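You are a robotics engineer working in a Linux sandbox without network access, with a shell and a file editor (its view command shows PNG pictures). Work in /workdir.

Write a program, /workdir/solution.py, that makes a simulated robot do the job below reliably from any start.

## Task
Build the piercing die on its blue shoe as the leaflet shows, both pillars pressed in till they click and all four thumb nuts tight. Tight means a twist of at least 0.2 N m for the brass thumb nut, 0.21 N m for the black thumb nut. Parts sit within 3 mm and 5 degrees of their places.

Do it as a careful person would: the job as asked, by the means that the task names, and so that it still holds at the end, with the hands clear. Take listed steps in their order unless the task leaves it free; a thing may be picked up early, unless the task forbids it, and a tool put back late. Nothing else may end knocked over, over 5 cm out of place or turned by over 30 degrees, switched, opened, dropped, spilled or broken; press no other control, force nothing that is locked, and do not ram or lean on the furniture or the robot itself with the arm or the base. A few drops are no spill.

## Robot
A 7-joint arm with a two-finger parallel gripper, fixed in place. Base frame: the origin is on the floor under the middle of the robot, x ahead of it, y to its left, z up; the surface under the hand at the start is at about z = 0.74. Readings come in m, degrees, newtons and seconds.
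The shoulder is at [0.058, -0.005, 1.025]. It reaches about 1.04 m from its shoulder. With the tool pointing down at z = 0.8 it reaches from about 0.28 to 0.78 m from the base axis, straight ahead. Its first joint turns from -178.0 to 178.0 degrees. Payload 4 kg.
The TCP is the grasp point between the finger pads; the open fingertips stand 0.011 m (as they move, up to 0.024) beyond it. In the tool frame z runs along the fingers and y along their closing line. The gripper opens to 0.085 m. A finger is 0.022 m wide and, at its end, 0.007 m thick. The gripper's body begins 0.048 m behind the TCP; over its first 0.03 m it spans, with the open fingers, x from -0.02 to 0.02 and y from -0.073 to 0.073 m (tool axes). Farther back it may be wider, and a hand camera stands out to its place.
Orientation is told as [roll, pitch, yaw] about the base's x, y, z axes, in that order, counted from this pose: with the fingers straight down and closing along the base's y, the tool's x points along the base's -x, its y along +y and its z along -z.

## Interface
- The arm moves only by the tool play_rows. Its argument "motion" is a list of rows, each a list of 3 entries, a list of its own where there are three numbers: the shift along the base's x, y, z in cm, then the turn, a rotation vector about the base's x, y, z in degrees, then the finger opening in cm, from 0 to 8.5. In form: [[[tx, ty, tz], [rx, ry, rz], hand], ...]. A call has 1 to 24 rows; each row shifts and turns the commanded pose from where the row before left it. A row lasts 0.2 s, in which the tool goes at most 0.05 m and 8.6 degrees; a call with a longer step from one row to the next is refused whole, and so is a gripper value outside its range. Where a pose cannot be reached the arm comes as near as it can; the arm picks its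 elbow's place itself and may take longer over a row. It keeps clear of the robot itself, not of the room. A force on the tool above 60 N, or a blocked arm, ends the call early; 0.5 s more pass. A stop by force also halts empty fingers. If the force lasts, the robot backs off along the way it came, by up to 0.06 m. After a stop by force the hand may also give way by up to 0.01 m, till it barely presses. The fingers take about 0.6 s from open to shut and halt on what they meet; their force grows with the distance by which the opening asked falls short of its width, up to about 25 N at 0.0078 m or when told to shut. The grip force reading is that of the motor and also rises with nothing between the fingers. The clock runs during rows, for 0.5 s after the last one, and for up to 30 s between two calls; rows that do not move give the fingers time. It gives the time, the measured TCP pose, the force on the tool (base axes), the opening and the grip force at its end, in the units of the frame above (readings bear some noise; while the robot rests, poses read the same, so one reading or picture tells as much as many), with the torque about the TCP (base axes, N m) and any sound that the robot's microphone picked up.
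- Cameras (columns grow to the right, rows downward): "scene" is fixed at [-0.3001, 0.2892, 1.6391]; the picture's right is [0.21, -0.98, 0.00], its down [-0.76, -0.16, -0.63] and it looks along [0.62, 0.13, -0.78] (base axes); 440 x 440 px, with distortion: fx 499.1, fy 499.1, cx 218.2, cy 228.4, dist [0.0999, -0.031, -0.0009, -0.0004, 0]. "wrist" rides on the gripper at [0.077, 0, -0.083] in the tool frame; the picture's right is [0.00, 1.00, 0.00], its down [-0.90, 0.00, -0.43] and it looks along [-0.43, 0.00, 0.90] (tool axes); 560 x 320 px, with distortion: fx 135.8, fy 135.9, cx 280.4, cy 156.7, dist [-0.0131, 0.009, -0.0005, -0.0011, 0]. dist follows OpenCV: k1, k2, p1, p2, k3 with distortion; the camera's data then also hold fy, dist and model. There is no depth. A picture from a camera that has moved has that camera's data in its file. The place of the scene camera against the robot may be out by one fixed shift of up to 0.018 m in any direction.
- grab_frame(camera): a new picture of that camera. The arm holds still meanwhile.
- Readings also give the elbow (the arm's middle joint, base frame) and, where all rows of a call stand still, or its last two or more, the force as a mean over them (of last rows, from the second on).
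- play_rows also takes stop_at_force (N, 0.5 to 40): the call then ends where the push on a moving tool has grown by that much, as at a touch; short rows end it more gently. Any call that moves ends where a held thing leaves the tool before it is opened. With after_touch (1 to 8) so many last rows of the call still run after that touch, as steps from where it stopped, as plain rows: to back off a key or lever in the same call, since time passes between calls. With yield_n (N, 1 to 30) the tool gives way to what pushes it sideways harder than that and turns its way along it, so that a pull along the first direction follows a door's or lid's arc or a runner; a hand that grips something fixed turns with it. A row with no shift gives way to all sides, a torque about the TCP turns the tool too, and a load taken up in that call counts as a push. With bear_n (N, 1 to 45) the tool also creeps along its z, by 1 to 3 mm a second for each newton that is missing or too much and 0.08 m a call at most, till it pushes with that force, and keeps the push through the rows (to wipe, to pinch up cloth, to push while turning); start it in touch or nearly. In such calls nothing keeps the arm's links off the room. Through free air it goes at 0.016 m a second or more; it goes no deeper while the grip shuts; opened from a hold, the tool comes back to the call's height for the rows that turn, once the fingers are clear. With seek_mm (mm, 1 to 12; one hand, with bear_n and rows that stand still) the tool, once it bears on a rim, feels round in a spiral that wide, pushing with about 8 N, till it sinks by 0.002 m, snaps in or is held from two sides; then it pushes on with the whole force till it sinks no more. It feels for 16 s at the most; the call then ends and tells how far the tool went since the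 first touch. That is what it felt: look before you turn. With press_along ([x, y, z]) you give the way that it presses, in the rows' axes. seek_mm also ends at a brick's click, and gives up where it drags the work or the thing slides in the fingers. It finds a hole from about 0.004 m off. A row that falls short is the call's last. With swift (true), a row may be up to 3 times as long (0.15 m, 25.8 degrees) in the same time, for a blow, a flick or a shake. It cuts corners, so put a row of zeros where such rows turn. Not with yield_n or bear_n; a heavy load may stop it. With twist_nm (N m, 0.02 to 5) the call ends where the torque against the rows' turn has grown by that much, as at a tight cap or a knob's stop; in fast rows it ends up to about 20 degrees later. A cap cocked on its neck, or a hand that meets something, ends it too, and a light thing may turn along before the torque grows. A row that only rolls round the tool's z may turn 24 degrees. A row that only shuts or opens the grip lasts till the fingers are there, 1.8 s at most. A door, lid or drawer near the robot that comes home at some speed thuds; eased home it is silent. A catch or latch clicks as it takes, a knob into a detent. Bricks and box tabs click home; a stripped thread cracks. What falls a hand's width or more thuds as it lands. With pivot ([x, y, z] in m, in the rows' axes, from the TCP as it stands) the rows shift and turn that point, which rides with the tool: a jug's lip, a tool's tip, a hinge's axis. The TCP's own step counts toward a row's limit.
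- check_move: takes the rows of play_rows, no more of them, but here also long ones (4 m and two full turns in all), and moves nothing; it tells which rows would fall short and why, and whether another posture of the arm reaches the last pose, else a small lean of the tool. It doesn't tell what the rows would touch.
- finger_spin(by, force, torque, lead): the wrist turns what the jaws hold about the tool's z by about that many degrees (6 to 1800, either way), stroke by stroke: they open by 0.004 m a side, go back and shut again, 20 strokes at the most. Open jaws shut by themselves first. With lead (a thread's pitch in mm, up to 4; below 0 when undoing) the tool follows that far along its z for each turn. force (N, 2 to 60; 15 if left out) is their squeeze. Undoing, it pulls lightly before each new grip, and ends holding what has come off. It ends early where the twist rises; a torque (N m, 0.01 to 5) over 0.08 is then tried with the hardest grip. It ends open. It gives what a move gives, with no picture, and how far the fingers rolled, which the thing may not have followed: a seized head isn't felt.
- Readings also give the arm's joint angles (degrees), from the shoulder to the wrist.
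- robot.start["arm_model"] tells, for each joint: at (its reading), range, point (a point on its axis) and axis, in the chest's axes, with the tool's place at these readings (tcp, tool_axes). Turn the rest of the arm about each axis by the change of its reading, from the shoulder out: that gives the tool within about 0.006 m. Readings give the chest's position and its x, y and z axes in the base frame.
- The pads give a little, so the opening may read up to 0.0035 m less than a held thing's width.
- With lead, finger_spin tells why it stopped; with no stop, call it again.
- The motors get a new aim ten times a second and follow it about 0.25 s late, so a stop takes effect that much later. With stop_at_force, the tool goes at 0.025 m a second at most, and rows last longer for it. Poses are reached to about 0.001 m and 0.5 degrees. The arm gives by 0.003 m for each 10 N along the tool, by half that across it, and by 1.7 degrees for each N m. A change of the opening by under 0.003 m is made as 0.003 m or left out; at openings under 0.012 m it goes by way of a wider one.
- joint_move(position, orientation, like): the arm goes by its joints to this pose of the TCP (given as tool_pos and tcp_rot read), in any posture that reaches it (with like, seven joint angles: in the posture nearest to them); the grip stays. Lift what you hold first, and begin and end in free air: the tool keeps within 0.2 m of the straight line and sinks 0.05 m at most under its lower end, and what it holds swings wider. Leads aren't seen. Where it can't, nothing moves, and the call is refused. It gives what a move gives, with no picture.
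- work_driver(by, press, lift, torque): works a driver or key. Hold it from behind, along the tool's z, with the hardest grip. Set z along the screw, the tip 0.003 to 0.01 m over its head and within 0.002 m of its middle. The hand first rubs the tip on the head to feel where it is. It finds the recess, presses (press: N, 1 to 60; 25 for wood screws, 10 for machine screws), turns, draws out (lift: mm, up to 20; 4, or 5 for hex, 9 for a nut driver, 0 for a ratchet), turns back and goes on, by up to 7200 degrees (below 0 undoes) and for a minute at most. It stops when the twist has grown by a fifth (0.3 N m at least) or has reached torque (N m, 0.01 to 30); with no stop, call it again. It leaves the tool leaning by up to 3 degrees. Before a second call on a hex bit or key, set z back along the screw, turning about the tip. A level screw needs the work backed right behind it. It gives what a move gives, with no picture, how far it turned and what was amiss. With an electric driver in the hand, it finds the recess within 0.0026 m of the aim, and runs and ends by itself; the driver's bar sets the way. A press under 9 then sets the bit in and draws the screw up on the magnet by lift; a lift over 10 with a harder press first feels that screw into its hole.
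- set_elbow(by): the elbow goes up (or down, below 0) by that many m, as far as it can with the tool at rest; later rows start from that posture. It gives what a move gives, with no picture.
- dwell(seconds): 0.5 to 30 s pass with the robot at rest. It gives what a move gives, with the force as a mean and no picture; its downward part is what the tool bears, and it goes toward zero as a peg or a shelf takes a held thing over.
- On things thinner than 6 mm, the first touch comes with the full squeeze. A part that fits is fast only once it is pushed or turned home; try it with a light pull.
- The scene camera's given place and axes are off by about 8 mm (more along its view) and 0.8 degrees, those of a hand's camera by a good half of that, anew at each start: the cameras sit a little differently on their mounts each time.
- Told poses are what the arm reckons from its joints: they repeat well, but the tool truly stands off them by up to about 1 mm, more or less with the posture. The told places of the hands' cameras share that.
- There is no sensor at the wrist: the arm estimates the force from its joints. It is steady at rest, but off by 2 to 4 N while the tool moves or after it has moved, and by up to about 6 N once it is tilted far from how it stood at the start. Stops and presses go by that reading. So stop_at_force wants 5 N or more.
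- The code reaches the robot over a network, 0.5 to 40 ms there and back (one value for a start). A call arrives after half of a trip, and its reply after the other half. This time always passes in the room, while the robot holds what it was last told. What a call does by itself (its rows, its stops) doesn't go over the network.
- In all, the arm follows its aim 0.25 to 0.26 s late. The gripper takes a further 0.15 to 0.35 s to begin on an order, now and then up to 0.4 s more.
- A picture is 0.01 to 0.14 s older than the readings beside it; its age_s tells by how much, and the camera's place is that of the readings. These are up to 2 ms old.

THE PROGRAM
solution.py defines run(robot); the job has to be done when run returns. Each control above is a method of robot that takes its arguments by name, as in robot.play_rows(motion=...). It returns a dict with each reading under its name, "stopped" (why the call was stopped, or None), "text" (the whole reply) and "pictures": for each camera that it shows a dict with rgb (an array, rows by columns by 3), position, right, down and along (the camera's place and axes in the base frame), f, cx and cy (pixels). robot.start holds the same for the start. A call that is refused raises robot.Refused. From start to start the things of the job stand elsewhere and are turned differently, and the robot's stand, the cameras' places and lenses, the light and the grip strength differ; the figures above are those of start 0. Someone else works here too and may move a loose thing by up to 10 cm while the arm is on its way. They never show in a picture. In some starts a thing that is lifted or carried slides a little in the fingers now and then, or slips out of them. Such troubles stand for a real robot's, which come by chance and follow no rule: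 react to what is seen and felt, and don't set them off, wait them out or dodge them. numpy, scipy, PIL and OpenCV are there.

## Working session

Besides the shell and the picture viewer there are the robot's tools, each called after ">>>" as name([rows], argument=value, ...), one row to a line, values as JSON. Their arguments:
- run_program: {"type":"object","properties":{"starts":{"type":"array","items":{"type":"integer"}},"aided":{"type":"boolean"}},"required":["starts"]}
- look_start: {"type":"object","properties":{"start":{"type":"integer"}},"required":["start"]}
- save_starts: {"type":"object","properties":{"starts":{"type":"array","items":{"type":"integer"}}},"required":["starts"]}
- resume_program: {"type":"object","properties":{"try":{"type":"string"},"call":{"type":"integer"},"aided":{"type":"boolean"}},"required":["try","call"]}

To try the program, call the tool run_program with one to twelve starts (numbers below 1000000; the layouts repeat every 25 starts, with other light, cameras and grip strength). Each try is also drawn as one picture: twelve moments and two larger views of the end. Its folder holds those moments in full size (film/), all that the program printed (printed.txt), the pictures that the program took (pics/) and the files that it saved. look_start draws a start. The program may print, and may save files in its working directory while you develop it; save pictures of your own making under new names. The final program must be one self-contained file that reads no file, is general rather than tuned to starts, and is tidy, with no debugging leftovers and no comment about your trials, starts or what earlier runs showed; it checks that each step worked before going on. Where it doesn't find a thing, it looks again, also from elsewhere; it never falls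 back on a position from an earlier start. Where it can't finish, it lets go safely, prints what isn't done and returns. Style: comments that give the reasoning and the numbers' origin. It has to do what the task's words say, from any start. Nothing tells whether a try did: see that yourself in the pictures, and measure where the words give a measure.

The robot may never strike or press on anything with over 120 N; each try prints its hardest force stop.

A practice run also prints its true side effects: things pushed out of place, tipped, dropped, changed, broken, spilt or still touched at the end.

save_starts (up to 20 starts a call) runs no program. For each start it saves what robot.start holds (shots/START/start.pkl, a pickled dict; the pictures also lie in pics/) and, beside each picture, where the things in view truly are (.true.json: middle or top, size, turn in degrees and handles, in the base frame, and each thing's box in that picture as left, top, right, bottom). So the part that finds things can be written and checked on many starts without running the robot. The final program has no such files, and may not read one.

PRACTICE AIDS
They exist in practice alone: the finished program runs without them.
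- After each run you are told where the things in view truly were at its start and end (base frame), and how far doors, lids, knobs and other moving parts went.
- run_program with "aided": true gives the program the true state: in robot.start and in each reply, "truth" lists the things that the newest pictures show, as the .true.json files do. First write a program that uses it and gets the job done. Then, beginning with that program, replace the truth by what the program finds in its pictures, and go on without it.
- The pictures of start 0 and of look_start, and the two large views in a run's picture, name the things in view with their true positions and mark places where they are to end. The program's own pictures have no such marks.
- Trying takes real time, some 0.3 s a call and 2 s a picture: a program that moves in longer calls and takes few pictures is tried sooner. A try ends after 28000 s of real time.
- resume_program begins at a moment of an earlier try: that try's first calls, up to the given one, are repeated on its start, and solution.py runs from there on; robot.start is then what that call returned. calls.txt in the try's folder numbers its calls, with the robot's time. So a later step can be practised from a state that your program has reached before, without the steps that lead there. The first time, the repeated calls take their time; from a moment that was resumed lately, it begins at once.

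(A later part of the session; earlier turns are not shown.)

```bash
cd /workdir; cat dev/src/a_head.py dev/src/b_arm.py
```

```text
"""Builds the piercing die on its blue shoe, in the order of the leaflet."""
import contextlib
import dataclasses
import functools
import itertools

import cv2
import numpy as np
from scipy import ndimage
from scipy.optimize import least_squares
from scipy.spatial.transform import Rotation

MM = 0.001
UP = np.array([0.0, 0.0, 1.0])
TOOL_DOWN = np.diag([-1.0, 1.0, -1.0])  # the tool's axes at roll = pitch = yaw = 0


class Trouble(Exception):
    """A step did not work out; the text says why."""


class Lost(Trouble):
    """A part cannot be found, so that trying again is of no use."""


def unit(v):
    v = np.asarray(v, float)
    return v / np.maximum(np.linalg.norm(v, axis=-1, keepdims=True), 1e-12)


def wrap(degrees):
    return (degrees + 180.0) % 360.0 - 180.0


def turn(axis, degrees):
    return Rotation.from_rotvec(unit(axis) * np.radians(degrees)).as_matrix()


def heading(v):
    return np.degrees(np.arctan2(v[1], v[0]))


def bearing(degrees):
    return np.array([np.cos(np.radians(degrees)), np.sin(np.radians(degrees)), 0.0])


def angle_between(a, b):
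    return np.degrees(np.arccos(np.clip(unit(a) @ unit(b), -1, 1)))


def swing(a, b):
    """The smallest rotation that takes direction a to direction b."""
    axis = np.cross(a, b)
    if np.linalg.norm(axis) < 1e-9:
        axis = np.cross(a, [0.6, 0.8, 0.0])
    return turn(axis, angle_between(a, b))


class Pose:
    """A rigid placement: rotation R, then shift p."""

    def __init__(self, p=(0, 0, 0), R=np.eye(3)):
        self.p, self.R = np.array(p, float), np.array(R, float)

    def __call__(self, points):
        return np.asarray(points, float) @ self.R.T + self.p

    def __matmul__(self, other):
        return Pose(self(other.p), self.R @ other.R)

    def inv(self):
        return Pose(-self.R.T @ self.p, self.R.T)

    def shifted(self, by):
        return Pose(self.p + by, self.R)

    def raised(self, by):
        return self.shifted(UP * by)

    def at_height(self, z):
        return self.raised(z - self.p[2])

    def nudged(self, step):
        """Shifted by step[:3] and turned by the rotation vector step[3:], both in its own axes."""
        return self @ Pose(step[:3], Rotation.from_rotvec(step[3:]).as_matrix())

    def angle_to(self, other):
        return np.degrees(Rotation.from_matrix(other.R @ self.R.T).magnitude())

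    @property
    def axis(self):
        return self.R[:, 2]

    @property
    def yaw(self):
        return heading(self.R[:, 0])

    @property
    def tilt(self):
        return angle_between(self.axis, UP)


def level(p, yaw=0.0):
    return Pose(p, turn(UP, yaw))
# ---------------------------------------------------------------------------------------------
# The arm
# ---------------------------------------------------------------------------------------------

CAMERA_AT = np.array([0.077, 0.0, -0.083])  # in the tool frame
SHOULDER = np.array([0.058, -0.005, 1.025])
UPPER_ARM, FOREARM = 0.4208, 0.3143
FULL_OPEN = 0.085
MOST_ROWS = 24
OUT_OF_REACH = "out of reach"
WRIST_RANGE = 140.0  # the last joint has +-175 degrees; the elbow's swing uses up to 30 of them
WRIST_REACH = (0.255, 0.725)  # by the arm model the wrist can be 0.245 to 0.735 m from the shoulder


def fingertip(width):
    """How far the fingertips stand beyond the TCP. They ride on a 57 mm link, which gives the
    11 mm (open) to 24 mm (nearly shut) of the data sheet."""
    return np.sqrt(0.0572 ** 2 - (width / 2 - 0.005) ** 2) - 0.0326


def tool_pose(p, yaw, pitch=0.0):
    """Fingers down. A positive pitch swings the fingertips towards the camera's side."""
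    return Pose(p, turn(UP, yaw) @ turn([0, 1, 0], pitch) @ TOOL_DOWN)


def tool_yaw(pose):
    """The yaw of a tool whose closing line is about level."""
    return heading(pose.R[:, 1]) - 90.0


def wrist_of(pose):
    """From the shoulder to the middle of the wrist, which lies 0.31 m behind the TCP."""
    return pose.p - 0.31 * pose.axis - SHOULDER


def wrist_angle(pose):
    """About what the last joint reads in this pose: 0 with the camera facing away from the base."""
    return wrap(tool_yaw(pose) - heading(wrist_of(pose)) - 180.0)


def stretch(pose):
    """How awkward the pose is for the arm with its elbow up, but for the last joint: about 0 at
    ease, infinite out of reach."""
    wrist = wrist_of(pose)
    out, reach = np.hypot(*wrist[:2]), np.linalg.norm(wrist)
    if not WRIST_REACH[0] < reach < WRIST_REACH[1] or out < 0.15:
        return np.inf
    rise = np.arctan2(wrist[2], out) + np.arccos((UPPER_ARM ** 2 + reach ** 2 - FOREARM ** 2) / (2 * UPPER_ARM * reach))
    bend = angle_between(wrist - UPPER_ARM * (np.cos(rise) * bearing(heading(wrist)) + np.sin(rise) * UP), pose.axis)
    if bend > 110:  # the sixth joint ends at 117 degrees
        return np.inf
    # A straight wrist makes its two roll joints spin against each other.
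    return 0.5 * max(1 - bend / 15, 0) + 20 * max(reach - WRIST_REACH[1] + 0.025, WRIST_REACH[0] + 0.025 - reach, 0)


def strain(pose):
    """The same with the last joint."""
    wound = abs(wrist_angle(pose)) / WRIST_RANGE
    return stretch(pose) + 0.4 * wound ** 4 if wound <= 1 else np.inf


def drawn_in(pose):
    """The pose, moved towards or away from the shoulder until the arm can get there."""
    outward = bearing(heading(wrist_of(pose)))
    nearby = (pose.shifted(outward * far * MM) for far in sorted(range(-300, 200, 4), key=abs))
    return next((other for other in nearby if stretch(other) < np.inf), pose)


def line(start, end, step, spin=None):
    """Poses from start to end, at most step and 8 degrees apart. The yaw changes by spin (the
    short way if None)."""
    if spin is None:
        spin = wrap(tool_yaw(end) - tool_yaw(start))
    rest = Rotation.from_matrix(start.R.T @ turn(UP, -spin) @ end.R).as_rotvec()
    count = int(np.ceil(max(np.linalg.norm(end.p - start.p) / step,
                            (abs(spin) + np.degrees(np.linalg.norm(rest))) / 8.0, 1e-3) - 1e-6))
    return [Pose(start.p + (end.p - start.p) * t,
                 turn(UP, spin * t) @ start.R @ Rotation.from_rotvec(rest * t).as_matrix())
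            for t in np.arange(1, count + 1) / count]


def within_reach(start, poses, step):
    """The way from start through the poses, drawn in where it has to be."""
    poses = [drawn_in(pose) for pose in poses]
    return [pose for a, b in zip([start] + poses, poses)
            for pose in (line(a, b, step) if np.linalg.norm(b.p - a.p) > 1.2 * step else [b])]


def sweep(start, end, step=0.04):
    """Like line, but on an arc round the base, and without crossing the last joint's stop."""
    arc = wrap(heading(wrist_of(end)) - heading(wrist_of(start)))
    spin = arc + wrist_angle(end) - wrist_angle(start)
    a, b = start.p - SHOULDER, turn(UP, -arc) @ (end.p - SHOULDER)
    length = np.linalg.norm(b - a) + np.radians(abs(arc)) * max(np.hypot(*a[:2]), np.hypot(*b[:2]))
    poses = line(start, end, step * max(np.linalg.norm(end.p - start.p), 1e-6) / max(length, 1e-6), spin)
    shares = np.arange(1, len(poses) + 1) / len(poses)
    return [Pose(SHOULDER + turn(UP, arc * t) @ (a + (b - a) * t), pose.R) for t, pose in zip(shares, poses)]


class Arm:
    """Moves to absolute poses by way of the relative rows, and keeps track of the commanded pose,
    which differs from the measured one while the tool bears on something."""

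    def __init__(self, robot):
        self.robot = robot
        self.opening, self.clicked = FULL_OPEN, False
        self._note(robot.start)

    def _note(self, reply, aim=None):
        rotation = Rotation.from_euler("xyz", reply["tcp_rot"], degrees=True).as_matrix()
        self.pose, self.width = Pose(reply["tool_pos"], rotation @ TOOL_DOWN), reply["width"]
        self.stopped = reply["stopped"] or (OUT_OF_REACH if OUT_OF_REACH in reply["text"] else None)
        self.clicked |= any(sound in str(reply.get("heard")) for sound in ("snap", "click"))
        self.aim = self.pose if aim is None or self.stopped else aim
        if DEBUG: self.reply, self.joints = reply, reply["joint angles"]

    def _rows(self, poses):
        """The rows through the poses, and the pose at which they end. The robot leaves out shifts of
        a few hundredths of a mm, so these are saved up till they make a step of 0.2 mm."""
        rows, last = [], self.aim
        for pose in poses:
            shift = np.round((pose.p - last.p) / (0.2 * MM)) * 0.2 * MM
            spin = np.degrees(Rotation.from_matrix(pose.R @ last.R.T).as_rotvec())
            rows.append([(shift * 100).tolist(), spin.tolist(), self.opening * 100])
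            last = Pose(last.p + shift, pose.R)
        return rows, last

    def play(self, poses, **options):
        """Runs through the poses, a row each. True if nothing stopped it."""
        for first in range(0, len(poses), MOST_ROWS):
            rows, end = self._rows(poses[first:first + MOST_ROWS])
            self._note(self.robot.play_rows(motion=rows, **options), end)
            if self.stopped:
                return False
        return True

    def follow(self, poses):
        """Runs through the poses, which lie in free air, and comes to rest. The joints stick and
        slip by 0.5 mm round the commanded pose, so the reading only gets a share in its estimate."""
        if not self.play(poses + poses[-1:] * 2):
            raise Trouble(f"the arm was held up ({self.stopped})")
        miss = self.pose.p - self.aim.p
        if np.linalg.norm(miss) > 8 * MM:
            raise Trouble("the arm was held up")
        lag = Rotation.from_matrix(self.pose.R @ self.aim.R.T).as_rotvec()
        self.aim = Pose(self.aim.p + 0.35 * miss, Rotation.from_rotvec(0.35 * lag).as_matrix() @ self.aim.R)

    def move(self, end, step=0.02):
        self.follow(line(self.aim, end, step))

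    def jump(self, pose):
        """Goes to a pose high over the table by the joints, into a posture with the elbow on top."""
        like = [heading(wrist_of(pose)), 20, 0, 90, 0, 70, wrist_angle(pose)]
        angles = Rotation.from_matrix(pose.R @ TOOL_DOWN).as_euler("xyz", degrees=True)
        try:
            self._note(self.robot.joint_move(position=pose.p.tolist(), orientation=angles.tolist(), like=like))
        except self.robot.Refused:
            self.play(within_reach(self.aim, sweep(self.aim, pose), 0.04))

    def feel(self, z, force=6.0, step=2 * MM):
        """Goes straight up or down to z, or till the force has changed by that much. True if it was
        stopped. The force reading jumps by several newtons in free air too, so a stop only counts
        when the next one comes at the same height."""
        column = self.aim
        for _ in range(4):
            before = self.pose.p[2]
            rows = line(self.aim, column.at_height(z), max(step, abs(z - self.aim.p[2]) / (MOST_ROWS - 1)))
            if self.play(rows, stop_at_force=force):
                return False
            if "row's line" not in self.stopped:
                break
            self.aim = column.at_height(self.pose.p[2])
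            if abs(self.pose.p[2] - before) < MM:
                break
        return True

    def press(self, force):
        """Pushes down by that force. The arm gives by about 0.5 mm for each newton."""
        self.feel(self.pose.p[2] - (3 + 0.6 * force) * MM, force, MM)

    def seek(self, reach_mm, force):
        """Bears down and feels round for a hole."""
        self.play([self.aim] * 3, bear_n=force, seek_mm=reach_mm, press_along=[0, 0, -1])
        self.aim = self.pose

    def roll(self, degrees, step=13.0, lead=0.0, **options):
        """Turns the tool about its own axis, clockwise from above, and sinks by lead for each turn.
        True if it got round. Rows of over 13 degrees outrun the last joint and swing the elbow."""
        angles = np.linspace(0, degrees, int(np.ceil(abs(degrees) / step)) + 1)[1:]
        return self.play([self.aim @ level(UP * lead * angle / 360, angle) for angle in angles], **options)

    def grip(self, opening):
        self.opening = float(np.clip(opening, 0.0, FULL_OPEN))
        self.play([self.aim])
```

```bash
cd /workdir; cat dev/src/c_view.py dev/src/d_shapes.py
```

```text
# ---------------------------------------------------------------------------------------------
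# Pictures
# ---------------------------------------------------------------------------------------------


def box_corners(x, y, z):
    return np.array([[a, b, c] for a in x for b in y for c in z], float)


def finger_boxes(width):
    """Boxes (x, y and z range, tool frame) round one finger and its links, from the data sheet
    and the hand camera's own view of them."""
    inner, tip = width / 2, fingertip(width)
    return [((-0.011, 0.011), (inner, inner + 0.0075), (tip - 0.019, tip)),
            ((-0.008, 0.008), (inner + 0.0075, inner + 0.0105), (tip - 0.019, tip - 0.007)),
            ((-0.011, 0.011), (inner, inner + 0.014), (tip - 0.042, tip - 0.019)),
            ((-0.0195, 0.0195), (inner + 0.001, inner + 0.014), (-0.05, tip - 0.038)),
            ((-0.0135, 0.0135), (inner + 0.014, inner + 0.031), (tip - 0.058, tip - 0.043)),
            ((-0.008, 0.008), (inner + 0.014, min(inner + 0.05, 0.073)), (-0.05, tip - 0.056)),
            ((-0.02, 0.02), (0.0, 0.063 + 0.12 * width), (-0.095, -0.05))]


class View:
    """One picture with its camera. `mount` corrects the told data of the hand camera: its place
    (3), its turn (3), its focal length and the middle of its picture (2)."""

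    def __init__(self, picture, tool=None, width=FULL_OPEN, mount=np.zeros(9)):
        self.rgb = np.array(picture["rgb"][..., :3], np.float32)
        u, _, vt = np.linalg.svd(np.array([picture["right"], picture["down"], picture["along"]], float).T)
        self.told = Pose(picture["position"], u @ vt)
        self.lens = np.array([picture["f"], picture.get("fy", picture["f"]), picture["cx"], picture["cy"]], float)
        self.dist = np.array(picture.get("dist", np.zeros(5)), float)
        self.tool, self.width, self.layers = tool, width, {}
        self.size = np.array(self.rgb.shape[1::-1])
        self.remount(mount)

    def remount(self, mount):
        self.mount, self.camera = mount, self.told.nudged(mount[:6])
        self.focal, self.centre = self.lens[:2] + mount[6], self.lens[2:] + mount[7:]
        self.__dict__.pop("free", None)
        return self

    def free(self):
        """1 where the gripper hides nothing."""
        free = np.zeros(self.rgb.shape[:2], np.uint8)
        free[2:-2, 2:-2] = 1
        if self.tool is not None:
            for x, y, z in finger_boxes(self.width):
                for side in (1, -1):
                    corners = self.project(self.tool(box_corners(x, side * np.array(y), z)))
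                    cv2.fillConvexPoly(free, cv2.convexHull(np.clip(corners, -2e3, 2e3).round().astype(np.int32)), 0)
            free[int(self.centre[1] + 0.68 * self.focal[1]):] = 0
        return cv2.erode(free, np.ones((3, 3), np.uint8))

    def project(self, points):
        q = (np.asarray(points, float) - self.camera.p) @ self.camera.R
        x, y = np.moveaxis(q[..., :2] / np.maximum(q[..., 2:], 1e-3), -1, 0)
        k1, k2, p1, p2 = self.dist[:4]
        # The lens polynomial folds back far outside the picture, so it is held there.
        r2 = np.minimum(x * x + y * y, 1.2 * np.sum((self.size / 2 / self.focal) ** 2))
        gain = 1 + k1 * r2 + k2 * r2 * r2 + np.clip(2 * (p1 * y + p2 * x), -0.1, 0.1)
        return np.stack([x * gain + p2 * r2, y * gain + p1 * r2], -1) * self.focal + self.centre

    def rays(self, pixels):
        matrix = np.array([[self.focal[0], 0, self.centre[0]], [0, self.focal[1], self.centre[1]], [0, 0, 1]])
        xy = cv2.undistortPoints(np.asarray(pixels, float).reshape(-1, 1, 2), matrix, self.dist)[:, 0]
        return unit(np.c_[xy, np.ones(len(xy))] @ self.camera.R.T)

    def onto(self, pixels, z):
        """Where the pixels' rays meet the level plane at z."""
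        rays = self.rays(pixels)
        return self.camera.p + rays * ((z - self.camera.p[2]) / np.minimum(rays[:, 2:], -1e-3))

    def sample(self, pixels, image=None, how=cv2.INTER_LINEAR):
        """The image's values at the pixels (the picture's own by default)."""
        image = self.rgb if image is None else image
        grid = np.clip(pixels, -1e4, 1e4).astype(np.float32)
        count = grid.size // 2
        # remap wants a map of fewer than 32767 rows and columns.
        rows = np.resize(grid, (count // 1024 + 1, 1024, 2))
        values = cv2.remap(image, rows, None, how).reshape((-1,) + image.shape[2:])
        return values[:count].reshape(grid.shape[:-1] + image.shape[2:])

    def slopes(self):
        """The colour structure tensor (xx, xy, yy), relative to the brightness around."""
        smooth = cv2.GaussianBlur(self.rgb, (0, 0), 0.6)
        scale = 8 * (cv2.GaussianBlur(self.rgb.mean(2), (0, 0), 2)[..., None] + 25)
        dx, dy = cv2.Sobel(smooth, -1, 1, 0) / scale, cv2.Sobel(smooth, -1, 0, 1) / scale
        return np.dstack([(dx * dx).sum(2), (dx * dy).sum(2), (dy * dy).sum(2)])

    def tint(self):
        """log(red / green) and log(green / blue), which are the same in light and shade, and log(green)."""
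        logs = np.log(cv2.GaussianBlur(self.rgb, (0, 0), 0.7) + 8)
        return np.dstack([logs[..., :2] - logs[..., 1:], logs[..., 1]])

    def colours(self, wood):
        """Tells the materials apart by their tint against that of the board, which takes out the
        camera's colour cast. The two ratios differ from the board's by about: table -0.06 -0.11,
        rack 0.07 0.03, steel -0.18 -0.3, black -0.21 -0.39, blue -0.4 -0.57, brass 0 0.3, red 0.7 -0.2."""
        red, yellow, light = np.moveaxis(self.tint - wood, -1, 0)
        pale = -(red + yellow)
        blue = ramp(pale, 0.72, 0.85)
        grey = ramp(pale, 0.28, 0.4) * (1 - blue)
        self.layers = {"red": ramp(red, 0.25, 0.45), "brass": ramp(yellow - 0.5 * red, 0.08, 0.22), "blue": blue,
                       "grey": grey, "black": grey * ramp(-light, 0.15, 0.4), "board": ramp(-pale, -0.12, -0.06),
                       "rack": ramp(red, 0.02, 0.06) * ramp(-red, -0.3, -0.2)}
        return self

    def clear_of(self, things):
        """1 where none of the things is in the picture."""
        clear = np.ones(self.rgb.shape[:2], np.uint8)
        for thing in things:
            for solid in thing.shape.solids:
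                points = thing.pose(np.vstack([rim_of(solid, z) for z in np.linspace(*solid[5:], 5)]))
                points = points[(points - self.camera.p) @ self.camera.axis > 0.01]
                if len(points):
                    cv2.fillConvexPoly(clear, cv2.convexHull(self.project(points).round().astype(np.int32)), 0)
        return cv2.erode(clear, np.ones((3, 3), np.uint8))

    def strays(self, things):
        """The edges that none of the things accounts for, 0 to 1. The wood's grain stays under 0.1."""
        clear = self.clear_of([thing for thing in things if thing.shape.round or thing.shape is LEAFLET])
        for thing in things:
            points, tangents, visible = thing.shape.outline(thing.pose.inv()(self.camera.p)[None])
            dashes = thing.pose(points[0, :, None] + tangents[:, None] * [[-0.5], [0.5]] * thing.shape.spacing)
            dashes = dashes[visible[0] & np.all((dashes - self.camera.p) @ self.camera.axis > 0.02, 1)]
            cv2.polylines(clear, self.project(dashes).round().astype(np.int32), False, 0, 5)
        return clear * ramp(np.sqrt(self.slopes[..., 0] + self.slopes[..., 2]), 0.1, 0.25)

    def sees(self, pixels):
        return self.sample(pixels, self.free, cv2.INTER_NEAREST) > 0

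    def pixel_size(self, point):
        return np.linalg.norm(point - self.camera.p) / self.focal[0]


class Grid:
    """A level map: cell (row, column) lies at frame([column, row] * cell - half)."""

    def __init__(self, frame, half, cell):
        self.frame, self.cell = frame, cell
        self.half = np.round(np.array(half) / cell) * cell
        x, y = (np.arange(-h, h + cell / 2, cell) for h in self.half)
        self.local = np.stack(np.meshgrid(x, y), -1)

    def points(self, z):
        points = self.local @ self.frame.R[:, :2].T + self.frame.p
        points[..., 2] = z
        return points

    def at(self, column_row, z):
        return self.frame(np.r_[np.array(column_row) * self.cell - self.half, 0.0]) * [1, 1, 0] + z * UP

    def warp(self, view, image, z):
        """The image as if it were painted on the level plane at z, and where that is in view."""
        pixels = view.project(self.points(z))
        return view.sample(pixels, image), view.sees(pixels)

    def fuse(self, views, images, z):
        """One map from several views; each place comes from those that see it most from above."""
        total, weights = 0.0, 1e-20
        for view, image in zip(views, images):
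            values, seen = self.warp(view, image, z)
            weight = seen * unit(view.camera.p - self.points(z))[..., 2] ** 16
            total, weights = total + values * weight, weights + weight
        return (total / weights).astype(np.float32)


def ramp(value, low, high):
    return np.clip((value - low) / (high - low), 0, 1).astype(np.float32)


def blueness(rgb):
    """Above 0 on blue paint, about -0.05 on steel and -0.25 on wood, whatever the brightness."""
    return (rgb[..., 2] - rgb[..., 0]) / (rgb.sum(-1) + 20)


def best_matches(grid, z, layer, paint, reach, yaws, count=1):
    """Slides a pattern over a map. paint(x, y) gives its weights in the thing's own axes, out to
    reach. Returns the poses and scores of the best matches that lie apart from each other."""
    steps = np.arange(-int(reach / grid.cell), int(reach / grid.cell) + 1) * grid.cell
    u, v = np.meshgrid(steps, steps)
    scores = np.array([cv2.filter2D(layer, -1, paint(c * u + s * v, c * v - s * u).astype(np.float32),
                                    borderType=cv2.BORDER_CONSTANT) for c, s, _ in map(bearing, yaws)])
    best, matches = scores.max(0), []
    for _ in range(count):
        _, score, _, cell = cv2.minMaxLoc(best)
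        matches.append((level(grid.at(cell, z), grid.frame.yaw + yaws[scores[:, cell[1], cell[0]].argmax()]), score))
        cv2.circle(best, cell, int(np.clip(0.5 * reach, 0.012, 0.03) / grid.cell), -1.0, -1)
    return matches


def mean_over(mask):
    return mask / max(mask.sum(), 1)


def inside(x, y, length, width, margin=0.0):
    return (np.abs(x) < length / 2 + margin) & (np.abs(y) < width / 2 + margin)
# ---------------------------------------------------------------------------------------------
# Shapes. Sizes are in mm, measured on the parts with the hand camera and the gripper.
# ---------------------------------------------------------------------------------------------


def box(length, width, low, high, x=0.0, y=0.0):
    return np.array([x, y, length / 2, width / 2, 0.0, low, high]) * MM


def rod(radius, low, high, x=0.0, y=0.0):
    return np.array([x, y, 0.0, 0.0, radius, low, high]) * MM


def bores(radius, z, places):
    return [rod(radius, z, z, x, y) for x, y in places]


def row(*xs):
    return [(x, 0.0) for x in xs]


def ring_points(solid, z, spacing):
    """Points round a box or rod at height z, and the direction of its outline there."""
    x, y, hx, hy, radius = solid[:5]
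    if radius:
        count = max(12, int(2 * np.pi * radius / spacing))
        a = np.arange(count) * 2 * np.pi / count
        return (np.c_[x + radius * np.cos(a), y + radius * np.sin(a), 0 * a + z],
                np.c_[-np.sin(a), np.cos(a), 0 * a])
    corners = np.array([[x - hx, y - hy, z], [x + hx, y - hy, z], [x + hx, y + hy, z], [x - hx, y + hy, z]])
    sides = [line_points(corners[i - 1], corners[i], spacing) for i in range(4)]
    return tuple(np.vstack(part) for part in zip(*sides))


def rim_of(solid, z):
    """Points whose hull is the outline of a box or rod at height z."""
    x, y, hx, hy, radius = solid[:5]
    return ring_points(solid, z, 4 * MM)[0] if radius else box_corners((x - hx, x + hx), (y - hy, y + hy), [z])


def line_points(a, b, spacing):
    count = max(1, int(round(np.linalg.norm(b - a) / spacing)))
    return a + ((np.arange(count) + 0.5) / count)[:, None] * (b - a), np.tile(unit(b - a), (count, 1))


def skin_points(solid, spacing):
    """Points all over the surface of a box or rod."""
    x, y, hx, hy, radius, low, high = solid
    if not radius:
        ranges = (x - hx, x + hx), (y - hy, y + hy), (low, high)
        axes = [np.linspace(a, b, int(np.ceil((b - a) / spacing)) + 1) for a, b in ranges]
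        points = np.stack(np.meshgrid(*axes), -1).reshape(-1, 3)
        return points[np.any((points == points.min(0)) | (points == points.max(0)), 1)]
    heights = np.linspace(low, high, int(np.ceil((high - low) / spacing)) + 1)
    walls = [ring_points(solid, z, spacing)[0] for z in heights]
    ends = [ring_points(np.r_[x, y, 0, 0, r], z, spacing)[0]
            for r in np.arange(radius - spacing, 0, -spacing) for z in (low, high)]
    return np.vstack(walls + ends)


class Shape:
    """Upright boxes and rods in a thing's own axes, with the rims of its holes."""

    def __init__(self, name, colour, solids, rims=(), spacing=3.0):
        self.name, self.colour = name, colour
        self.solids, self.spacing = np.array(solids), spacing * MM
        self.round = bool(self.solids[:, 4].all())
        reach = self.solids[:, 2:4] + self.solids[:, 4:5]
        self.low = np.r_[(self.solids[:, :2] - reach).min(0), self.solids[:, 5].min()]
        self.high = np.r_[(self.solids[:, :2] + reach).max(0), self.solids[:, 6].max()]
        self.middle = (self.low + self.high) / 2
        self.size = self.high - self.low
        self.radius = np.linalg.norm(self.size) / 2
        lines = [ring_points(s, z, self.spacing) for s in self.solids for z in s[5:]]
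        lines += [ring_points(rim, rim[5], min(self.spacing, 3 * MM)) for rim in rims]
        for x, y, hx, hy, _, low, high in self.solids[self.solids[:, 4] == 0]:
            lines += [line_points(corner + low * UP, corner + high * UP, self.spacing)
                      for corner in box_corners((x - hx, x + hx), (y - hy, y + hy), (0,))]
        self.points, self.tangents = (np.vstack(part) for part in zip(*lines))

    def skin(self):
        return np.vstack([skin_points(solid, 5 * MM) for solid in self.solids])

    def corners(self):
        """The points that it can rest on."""
        return np.vstack([ring_points(solid, z, 4 * MM)[0] for solid in self.solids
                          for z in np.linspace(*solid[5:], 2 + int((solid[6] - solid[5]) / 0.012) * self.round)])

    def distance(self, points):
        """From the points (own axes) to the surface; below 0 inside."""
        nearest = np.inf
        for x, y, hx, hy, radius, low, high in self.solids:
            u, v = np.abs(points[..., 0] - x) - hx, np.abs(points[..., 1] - y) - hy
            side = np.hypot(np.maximum(u, 0), np.maximum(v, 0)) + np.minimum(np.maximum(u, v), 0) - radius
            end = np.maximum(low - points[..., 2], points[..., 2] - high)
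            nearest = np.minimum(nearest, np.hypot(np.maximum(side, 0), np.maximum(end, 0))
                                 + np.minimum(np.maximum(side, end), 0))
        return nearest

    def blocks(self, eye, points, grow=-0.15 * MM):
        """Whether the shape is in the way from the eye to each point (own axes). It is shrunk a
        little so that it does not hide its own edges."""
        ray = points - eye
        ray = np.where(np.abs(ray) < 1e-9, 1e-9, ray)
        hit = np.zeros(ray.shape[:-1], bool)
        for x, y, hx, hy, radius, low, high in self.solids:
            half = np.array([hx + radius, hy + radius, (high - low) / 2]) + grow
            start = eye - [x, y, (low + high) / 2]
            a, b = (-half - start) / ray, (half - start) / ray
            enter, leave = np.minimum(a, b).max(-1), np.maximum(a, b).min(-1)
            if radius:
                squared = np.sum(ray[..., :2] ** 2, -1)
                closest = -np.sum(start[..., :2] * ray[..., :2], -1) / squared
                chord = closest ** 2 - (np.sum(start[..., :2] ** 2, -1) - half[0] ** 2) / squared
                chord = np.where(chord > 0, np.sqrt(np.abs(chord)), -1.0)
                enter, leave = np.maximum(enter, closest - chord), np.minimum(leave, closest + chord)
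            hit |= np.maximum(enter, 0) < np.minimum(leave, 1)
        return hit

    def outline(self, eyes):
        """Edge points and their directions as seen from each of the eyes (own axes, shape (n, 3)):
        the fixed edges and the flanks of the rods. Also tells which of them are in sight."""
        points = [np.broadcast_to(self.points, (len(eyes),) + self.points.shape)]
        for x, y, _, _, radius, low, high in self.solids[self.solids[:, 4] > 0]:
            towards = eyes[:, :2] - [x, y]
            spread = np.arccos(np.minimum(radius / np.linalg.norm(towards, axis=1), 1))
            heights = line_points(low * UP, high * UP, self.spacing)[0]
            for side in (1, -1):
                a = np.arctan2(towards[:, 1], towards[:, 0]) + side * spread
                points.append(np.c_[x + radius * np.cos(a), y + radius * np.sin(a), 0 * a][:, None] + heights)
        points = np.concatenate(points, 1)
        tangents = np.vstack([self.tangents, np.tile(UP, (points.shape[1] - len(self.tangents), 1))])
        return points, tangents, ~self.blocks(eyes[:, None], points)


class Part(Shape):
    """A part of the die; its frame is on the face that it will sit on. The fingers take its first
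    solid, `depth` mm down from the top."""

    def __init__(self, name, colour, solids, rims=(), spacing=3.0, depth=8.0):
        super().__init__(name, colour, solids, rims, spacing)
        _, _, _, half_width, radius, self.foot, self.top = self.solids[0]
        self.width, self.depth = 2 * (half_width + radius), depth * MM
        self.reversible = len(solids) == 1 and self.round
        self.centre = self.middle if self.round else UP * self.top / 2  # a plate's studs don't count
        self.long = self.round and self.size[2] > 0.05
        self.stands = self.low[2] == 0  # those with a shaft need a hole to stand in


class Thing:
    def __init__(self, shape, pose):
        self.shape, self.pose = shape, pose

    @property
    def middle(self):
        return self.pose(self.shape.middle)

    def distance(self, points):
        return self.shape.distance((points - self.pose.p) @ self.pose.R)

    def hides(self, eye, points, grow=0.0):
        own = self.pose.inv()
        return self.shape.blocks(own(eye), own(points), grow)


# The shoe's frame is on its top face: x along it, y towards the stop pin, away from the stripe.
SHOE = Shape("shoe", "blue", [box(250, 110, -22, 0), box(229, 6.4, 0, 1, y=-48.4),
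                              rod(3.9, 0, 39, -50), rod(3.9, 0, 39, 50)],
             bores(9.1, 0, row(-100, 100)) + bores(2.6, 0, [(0, 32)]), spacing=6)
STRIPE = Shape("stripe", "brass", SHOE.solids[1:2], spacing=50)
BOARD = Shape("board", None, [box(800, 370, -12, 0)], spacing=15)
TABLE = Shape("table", None, [box(3000, 3000, -50, 0)], spacing=500)
# The leaflet's frame is on its foot line, with z up along its face, which leans back by 30 degrees.
LEAFLET = Shape("leaflet", None, [box(460, 150, 0, 320, y=75)], spacing=100)

PIN = Part("stop pin", "grey", [rod(7, 0, 21), rod(6, 21, 22), rod(2.5, -16, 0)], depth=18)
BLOCK = Part("die block", "grey", [box(128, 44, 0, 16)],
             bores(3.7, 16, row(-50, 50)) + bores(7.7, 16, row(-26, 0, 26)), spacing=5, depth=14)
BUTTON = Part("die button", "brass", [rod(7.8, 0, 16)], bores(3.2, 16, row(0)) + bores(3.2, 0, row(0)))
STRIPPER = Part("stripper plate", "grey", [box(128, 36, 0, 13)],
                bores(3.7, 13, row(-50, 50)) + bores(3.2, 13, row(-26, 0, 26)), spacing=5, depth=11)
BRASS_NUT = Part("brass thumb nut", "brass", [rod(12.8, 5, 14), rod(8, 0, 5)],
                 bores(3.5, 14, row(0)) + bores(3.5, 0, row(0)), depth=12)
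PILLAR = Part("guide pillar", "grey", [rod(9.2, 5, 105), rod(15, 0, 5), rod(9, -18, 0)], spacing=4, depth=40)
SPRING = Part("die spring", "red", [rod(15.5, 0, 55)], bores(10.2, 55, row(0)) + bores(10.2, 0, row(0)),
              spacing=4, depth=20)
HOLDER = Part("punch holder", "blue", [box(240, 46, 0, 18), rod(3.9, 18, 46, -50), rod(3.9, 18, 46, 50)],
              bores(9.4, 18, row(-100, 100)) + bores(2.7, 18, row(-26, 0, 26)), spacing=6, depth=16)
PUNCH = Part("piercing punch", "grey", [rod(6.5, 0, 10), rod(2.5, -56, 0)], depth=9)
SHANK = Part("shank plate", "grey", [box(128, 36, 0, 20), rod(12, 20, 55)],
             bores(3.7, 20, row(-50, 50)), spacing=5, depth=17)
BLACK_NUT = Part("black thumb nut", "black", [rod(14.8, 5, 14), rod(9, 0, 5)],
                 bores(3.5, 14, row(0)) + bores(3.5, 0, row(0)), depth=12)

TIGHT = {BRASS_NUT: 0.2, BLACK_NUT: 0.21}  # N m, from the task

# The rack's holes, and how high a part's frame stands over the rack when it is in its hole (mm).
RACK_PLACES = [(PIN, (72.5, 32.5, 0)), (PILLAR, (7.5, 32.5, 0)), (PILLAR, (-62.5, 32.5, 0)),
               (PUNCH, (52.5, -37.5, 26)), (PUNCH, (-7.5, -37.5, 26)), (PUNCH, (-67.5, -37.5, 26))]

RACK = Shape("rack", "rack", [box(195, 125, -30, 0)],
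             [rod(part.solids[-1, 4] / MM, 0, 0, x, y) for part, (x, y, _) in RACK_PLACES], spacing=6)

# The leaflet's steps: the part, its places on the shoe, the height of its seat, and how far over
# the seat it begins to go into its hole or onto its studs (all in mm).
STEPS = [(PIN, [(0, 32)], 0, 16), (BLOCK, row(0), 0, 39), (BUTTON, row(-26, 0, 26), 0, 16),
         (STRIPPER, row(0), 16, 23), (BRASS_NUT, row(-50, 50), 29, 10), (PILLAR, row(-100, 100), 0, 18),
         (SPRING, row(-100, 100), 5, 100), (HOLDER, row(0), 60, 45), (PUNCH, row(-26, 0, 26), 78, 56),
         (SHANK, row(0), 78, 28), (BLACK_NUT, row(-50, 50), 98, 8)]
```

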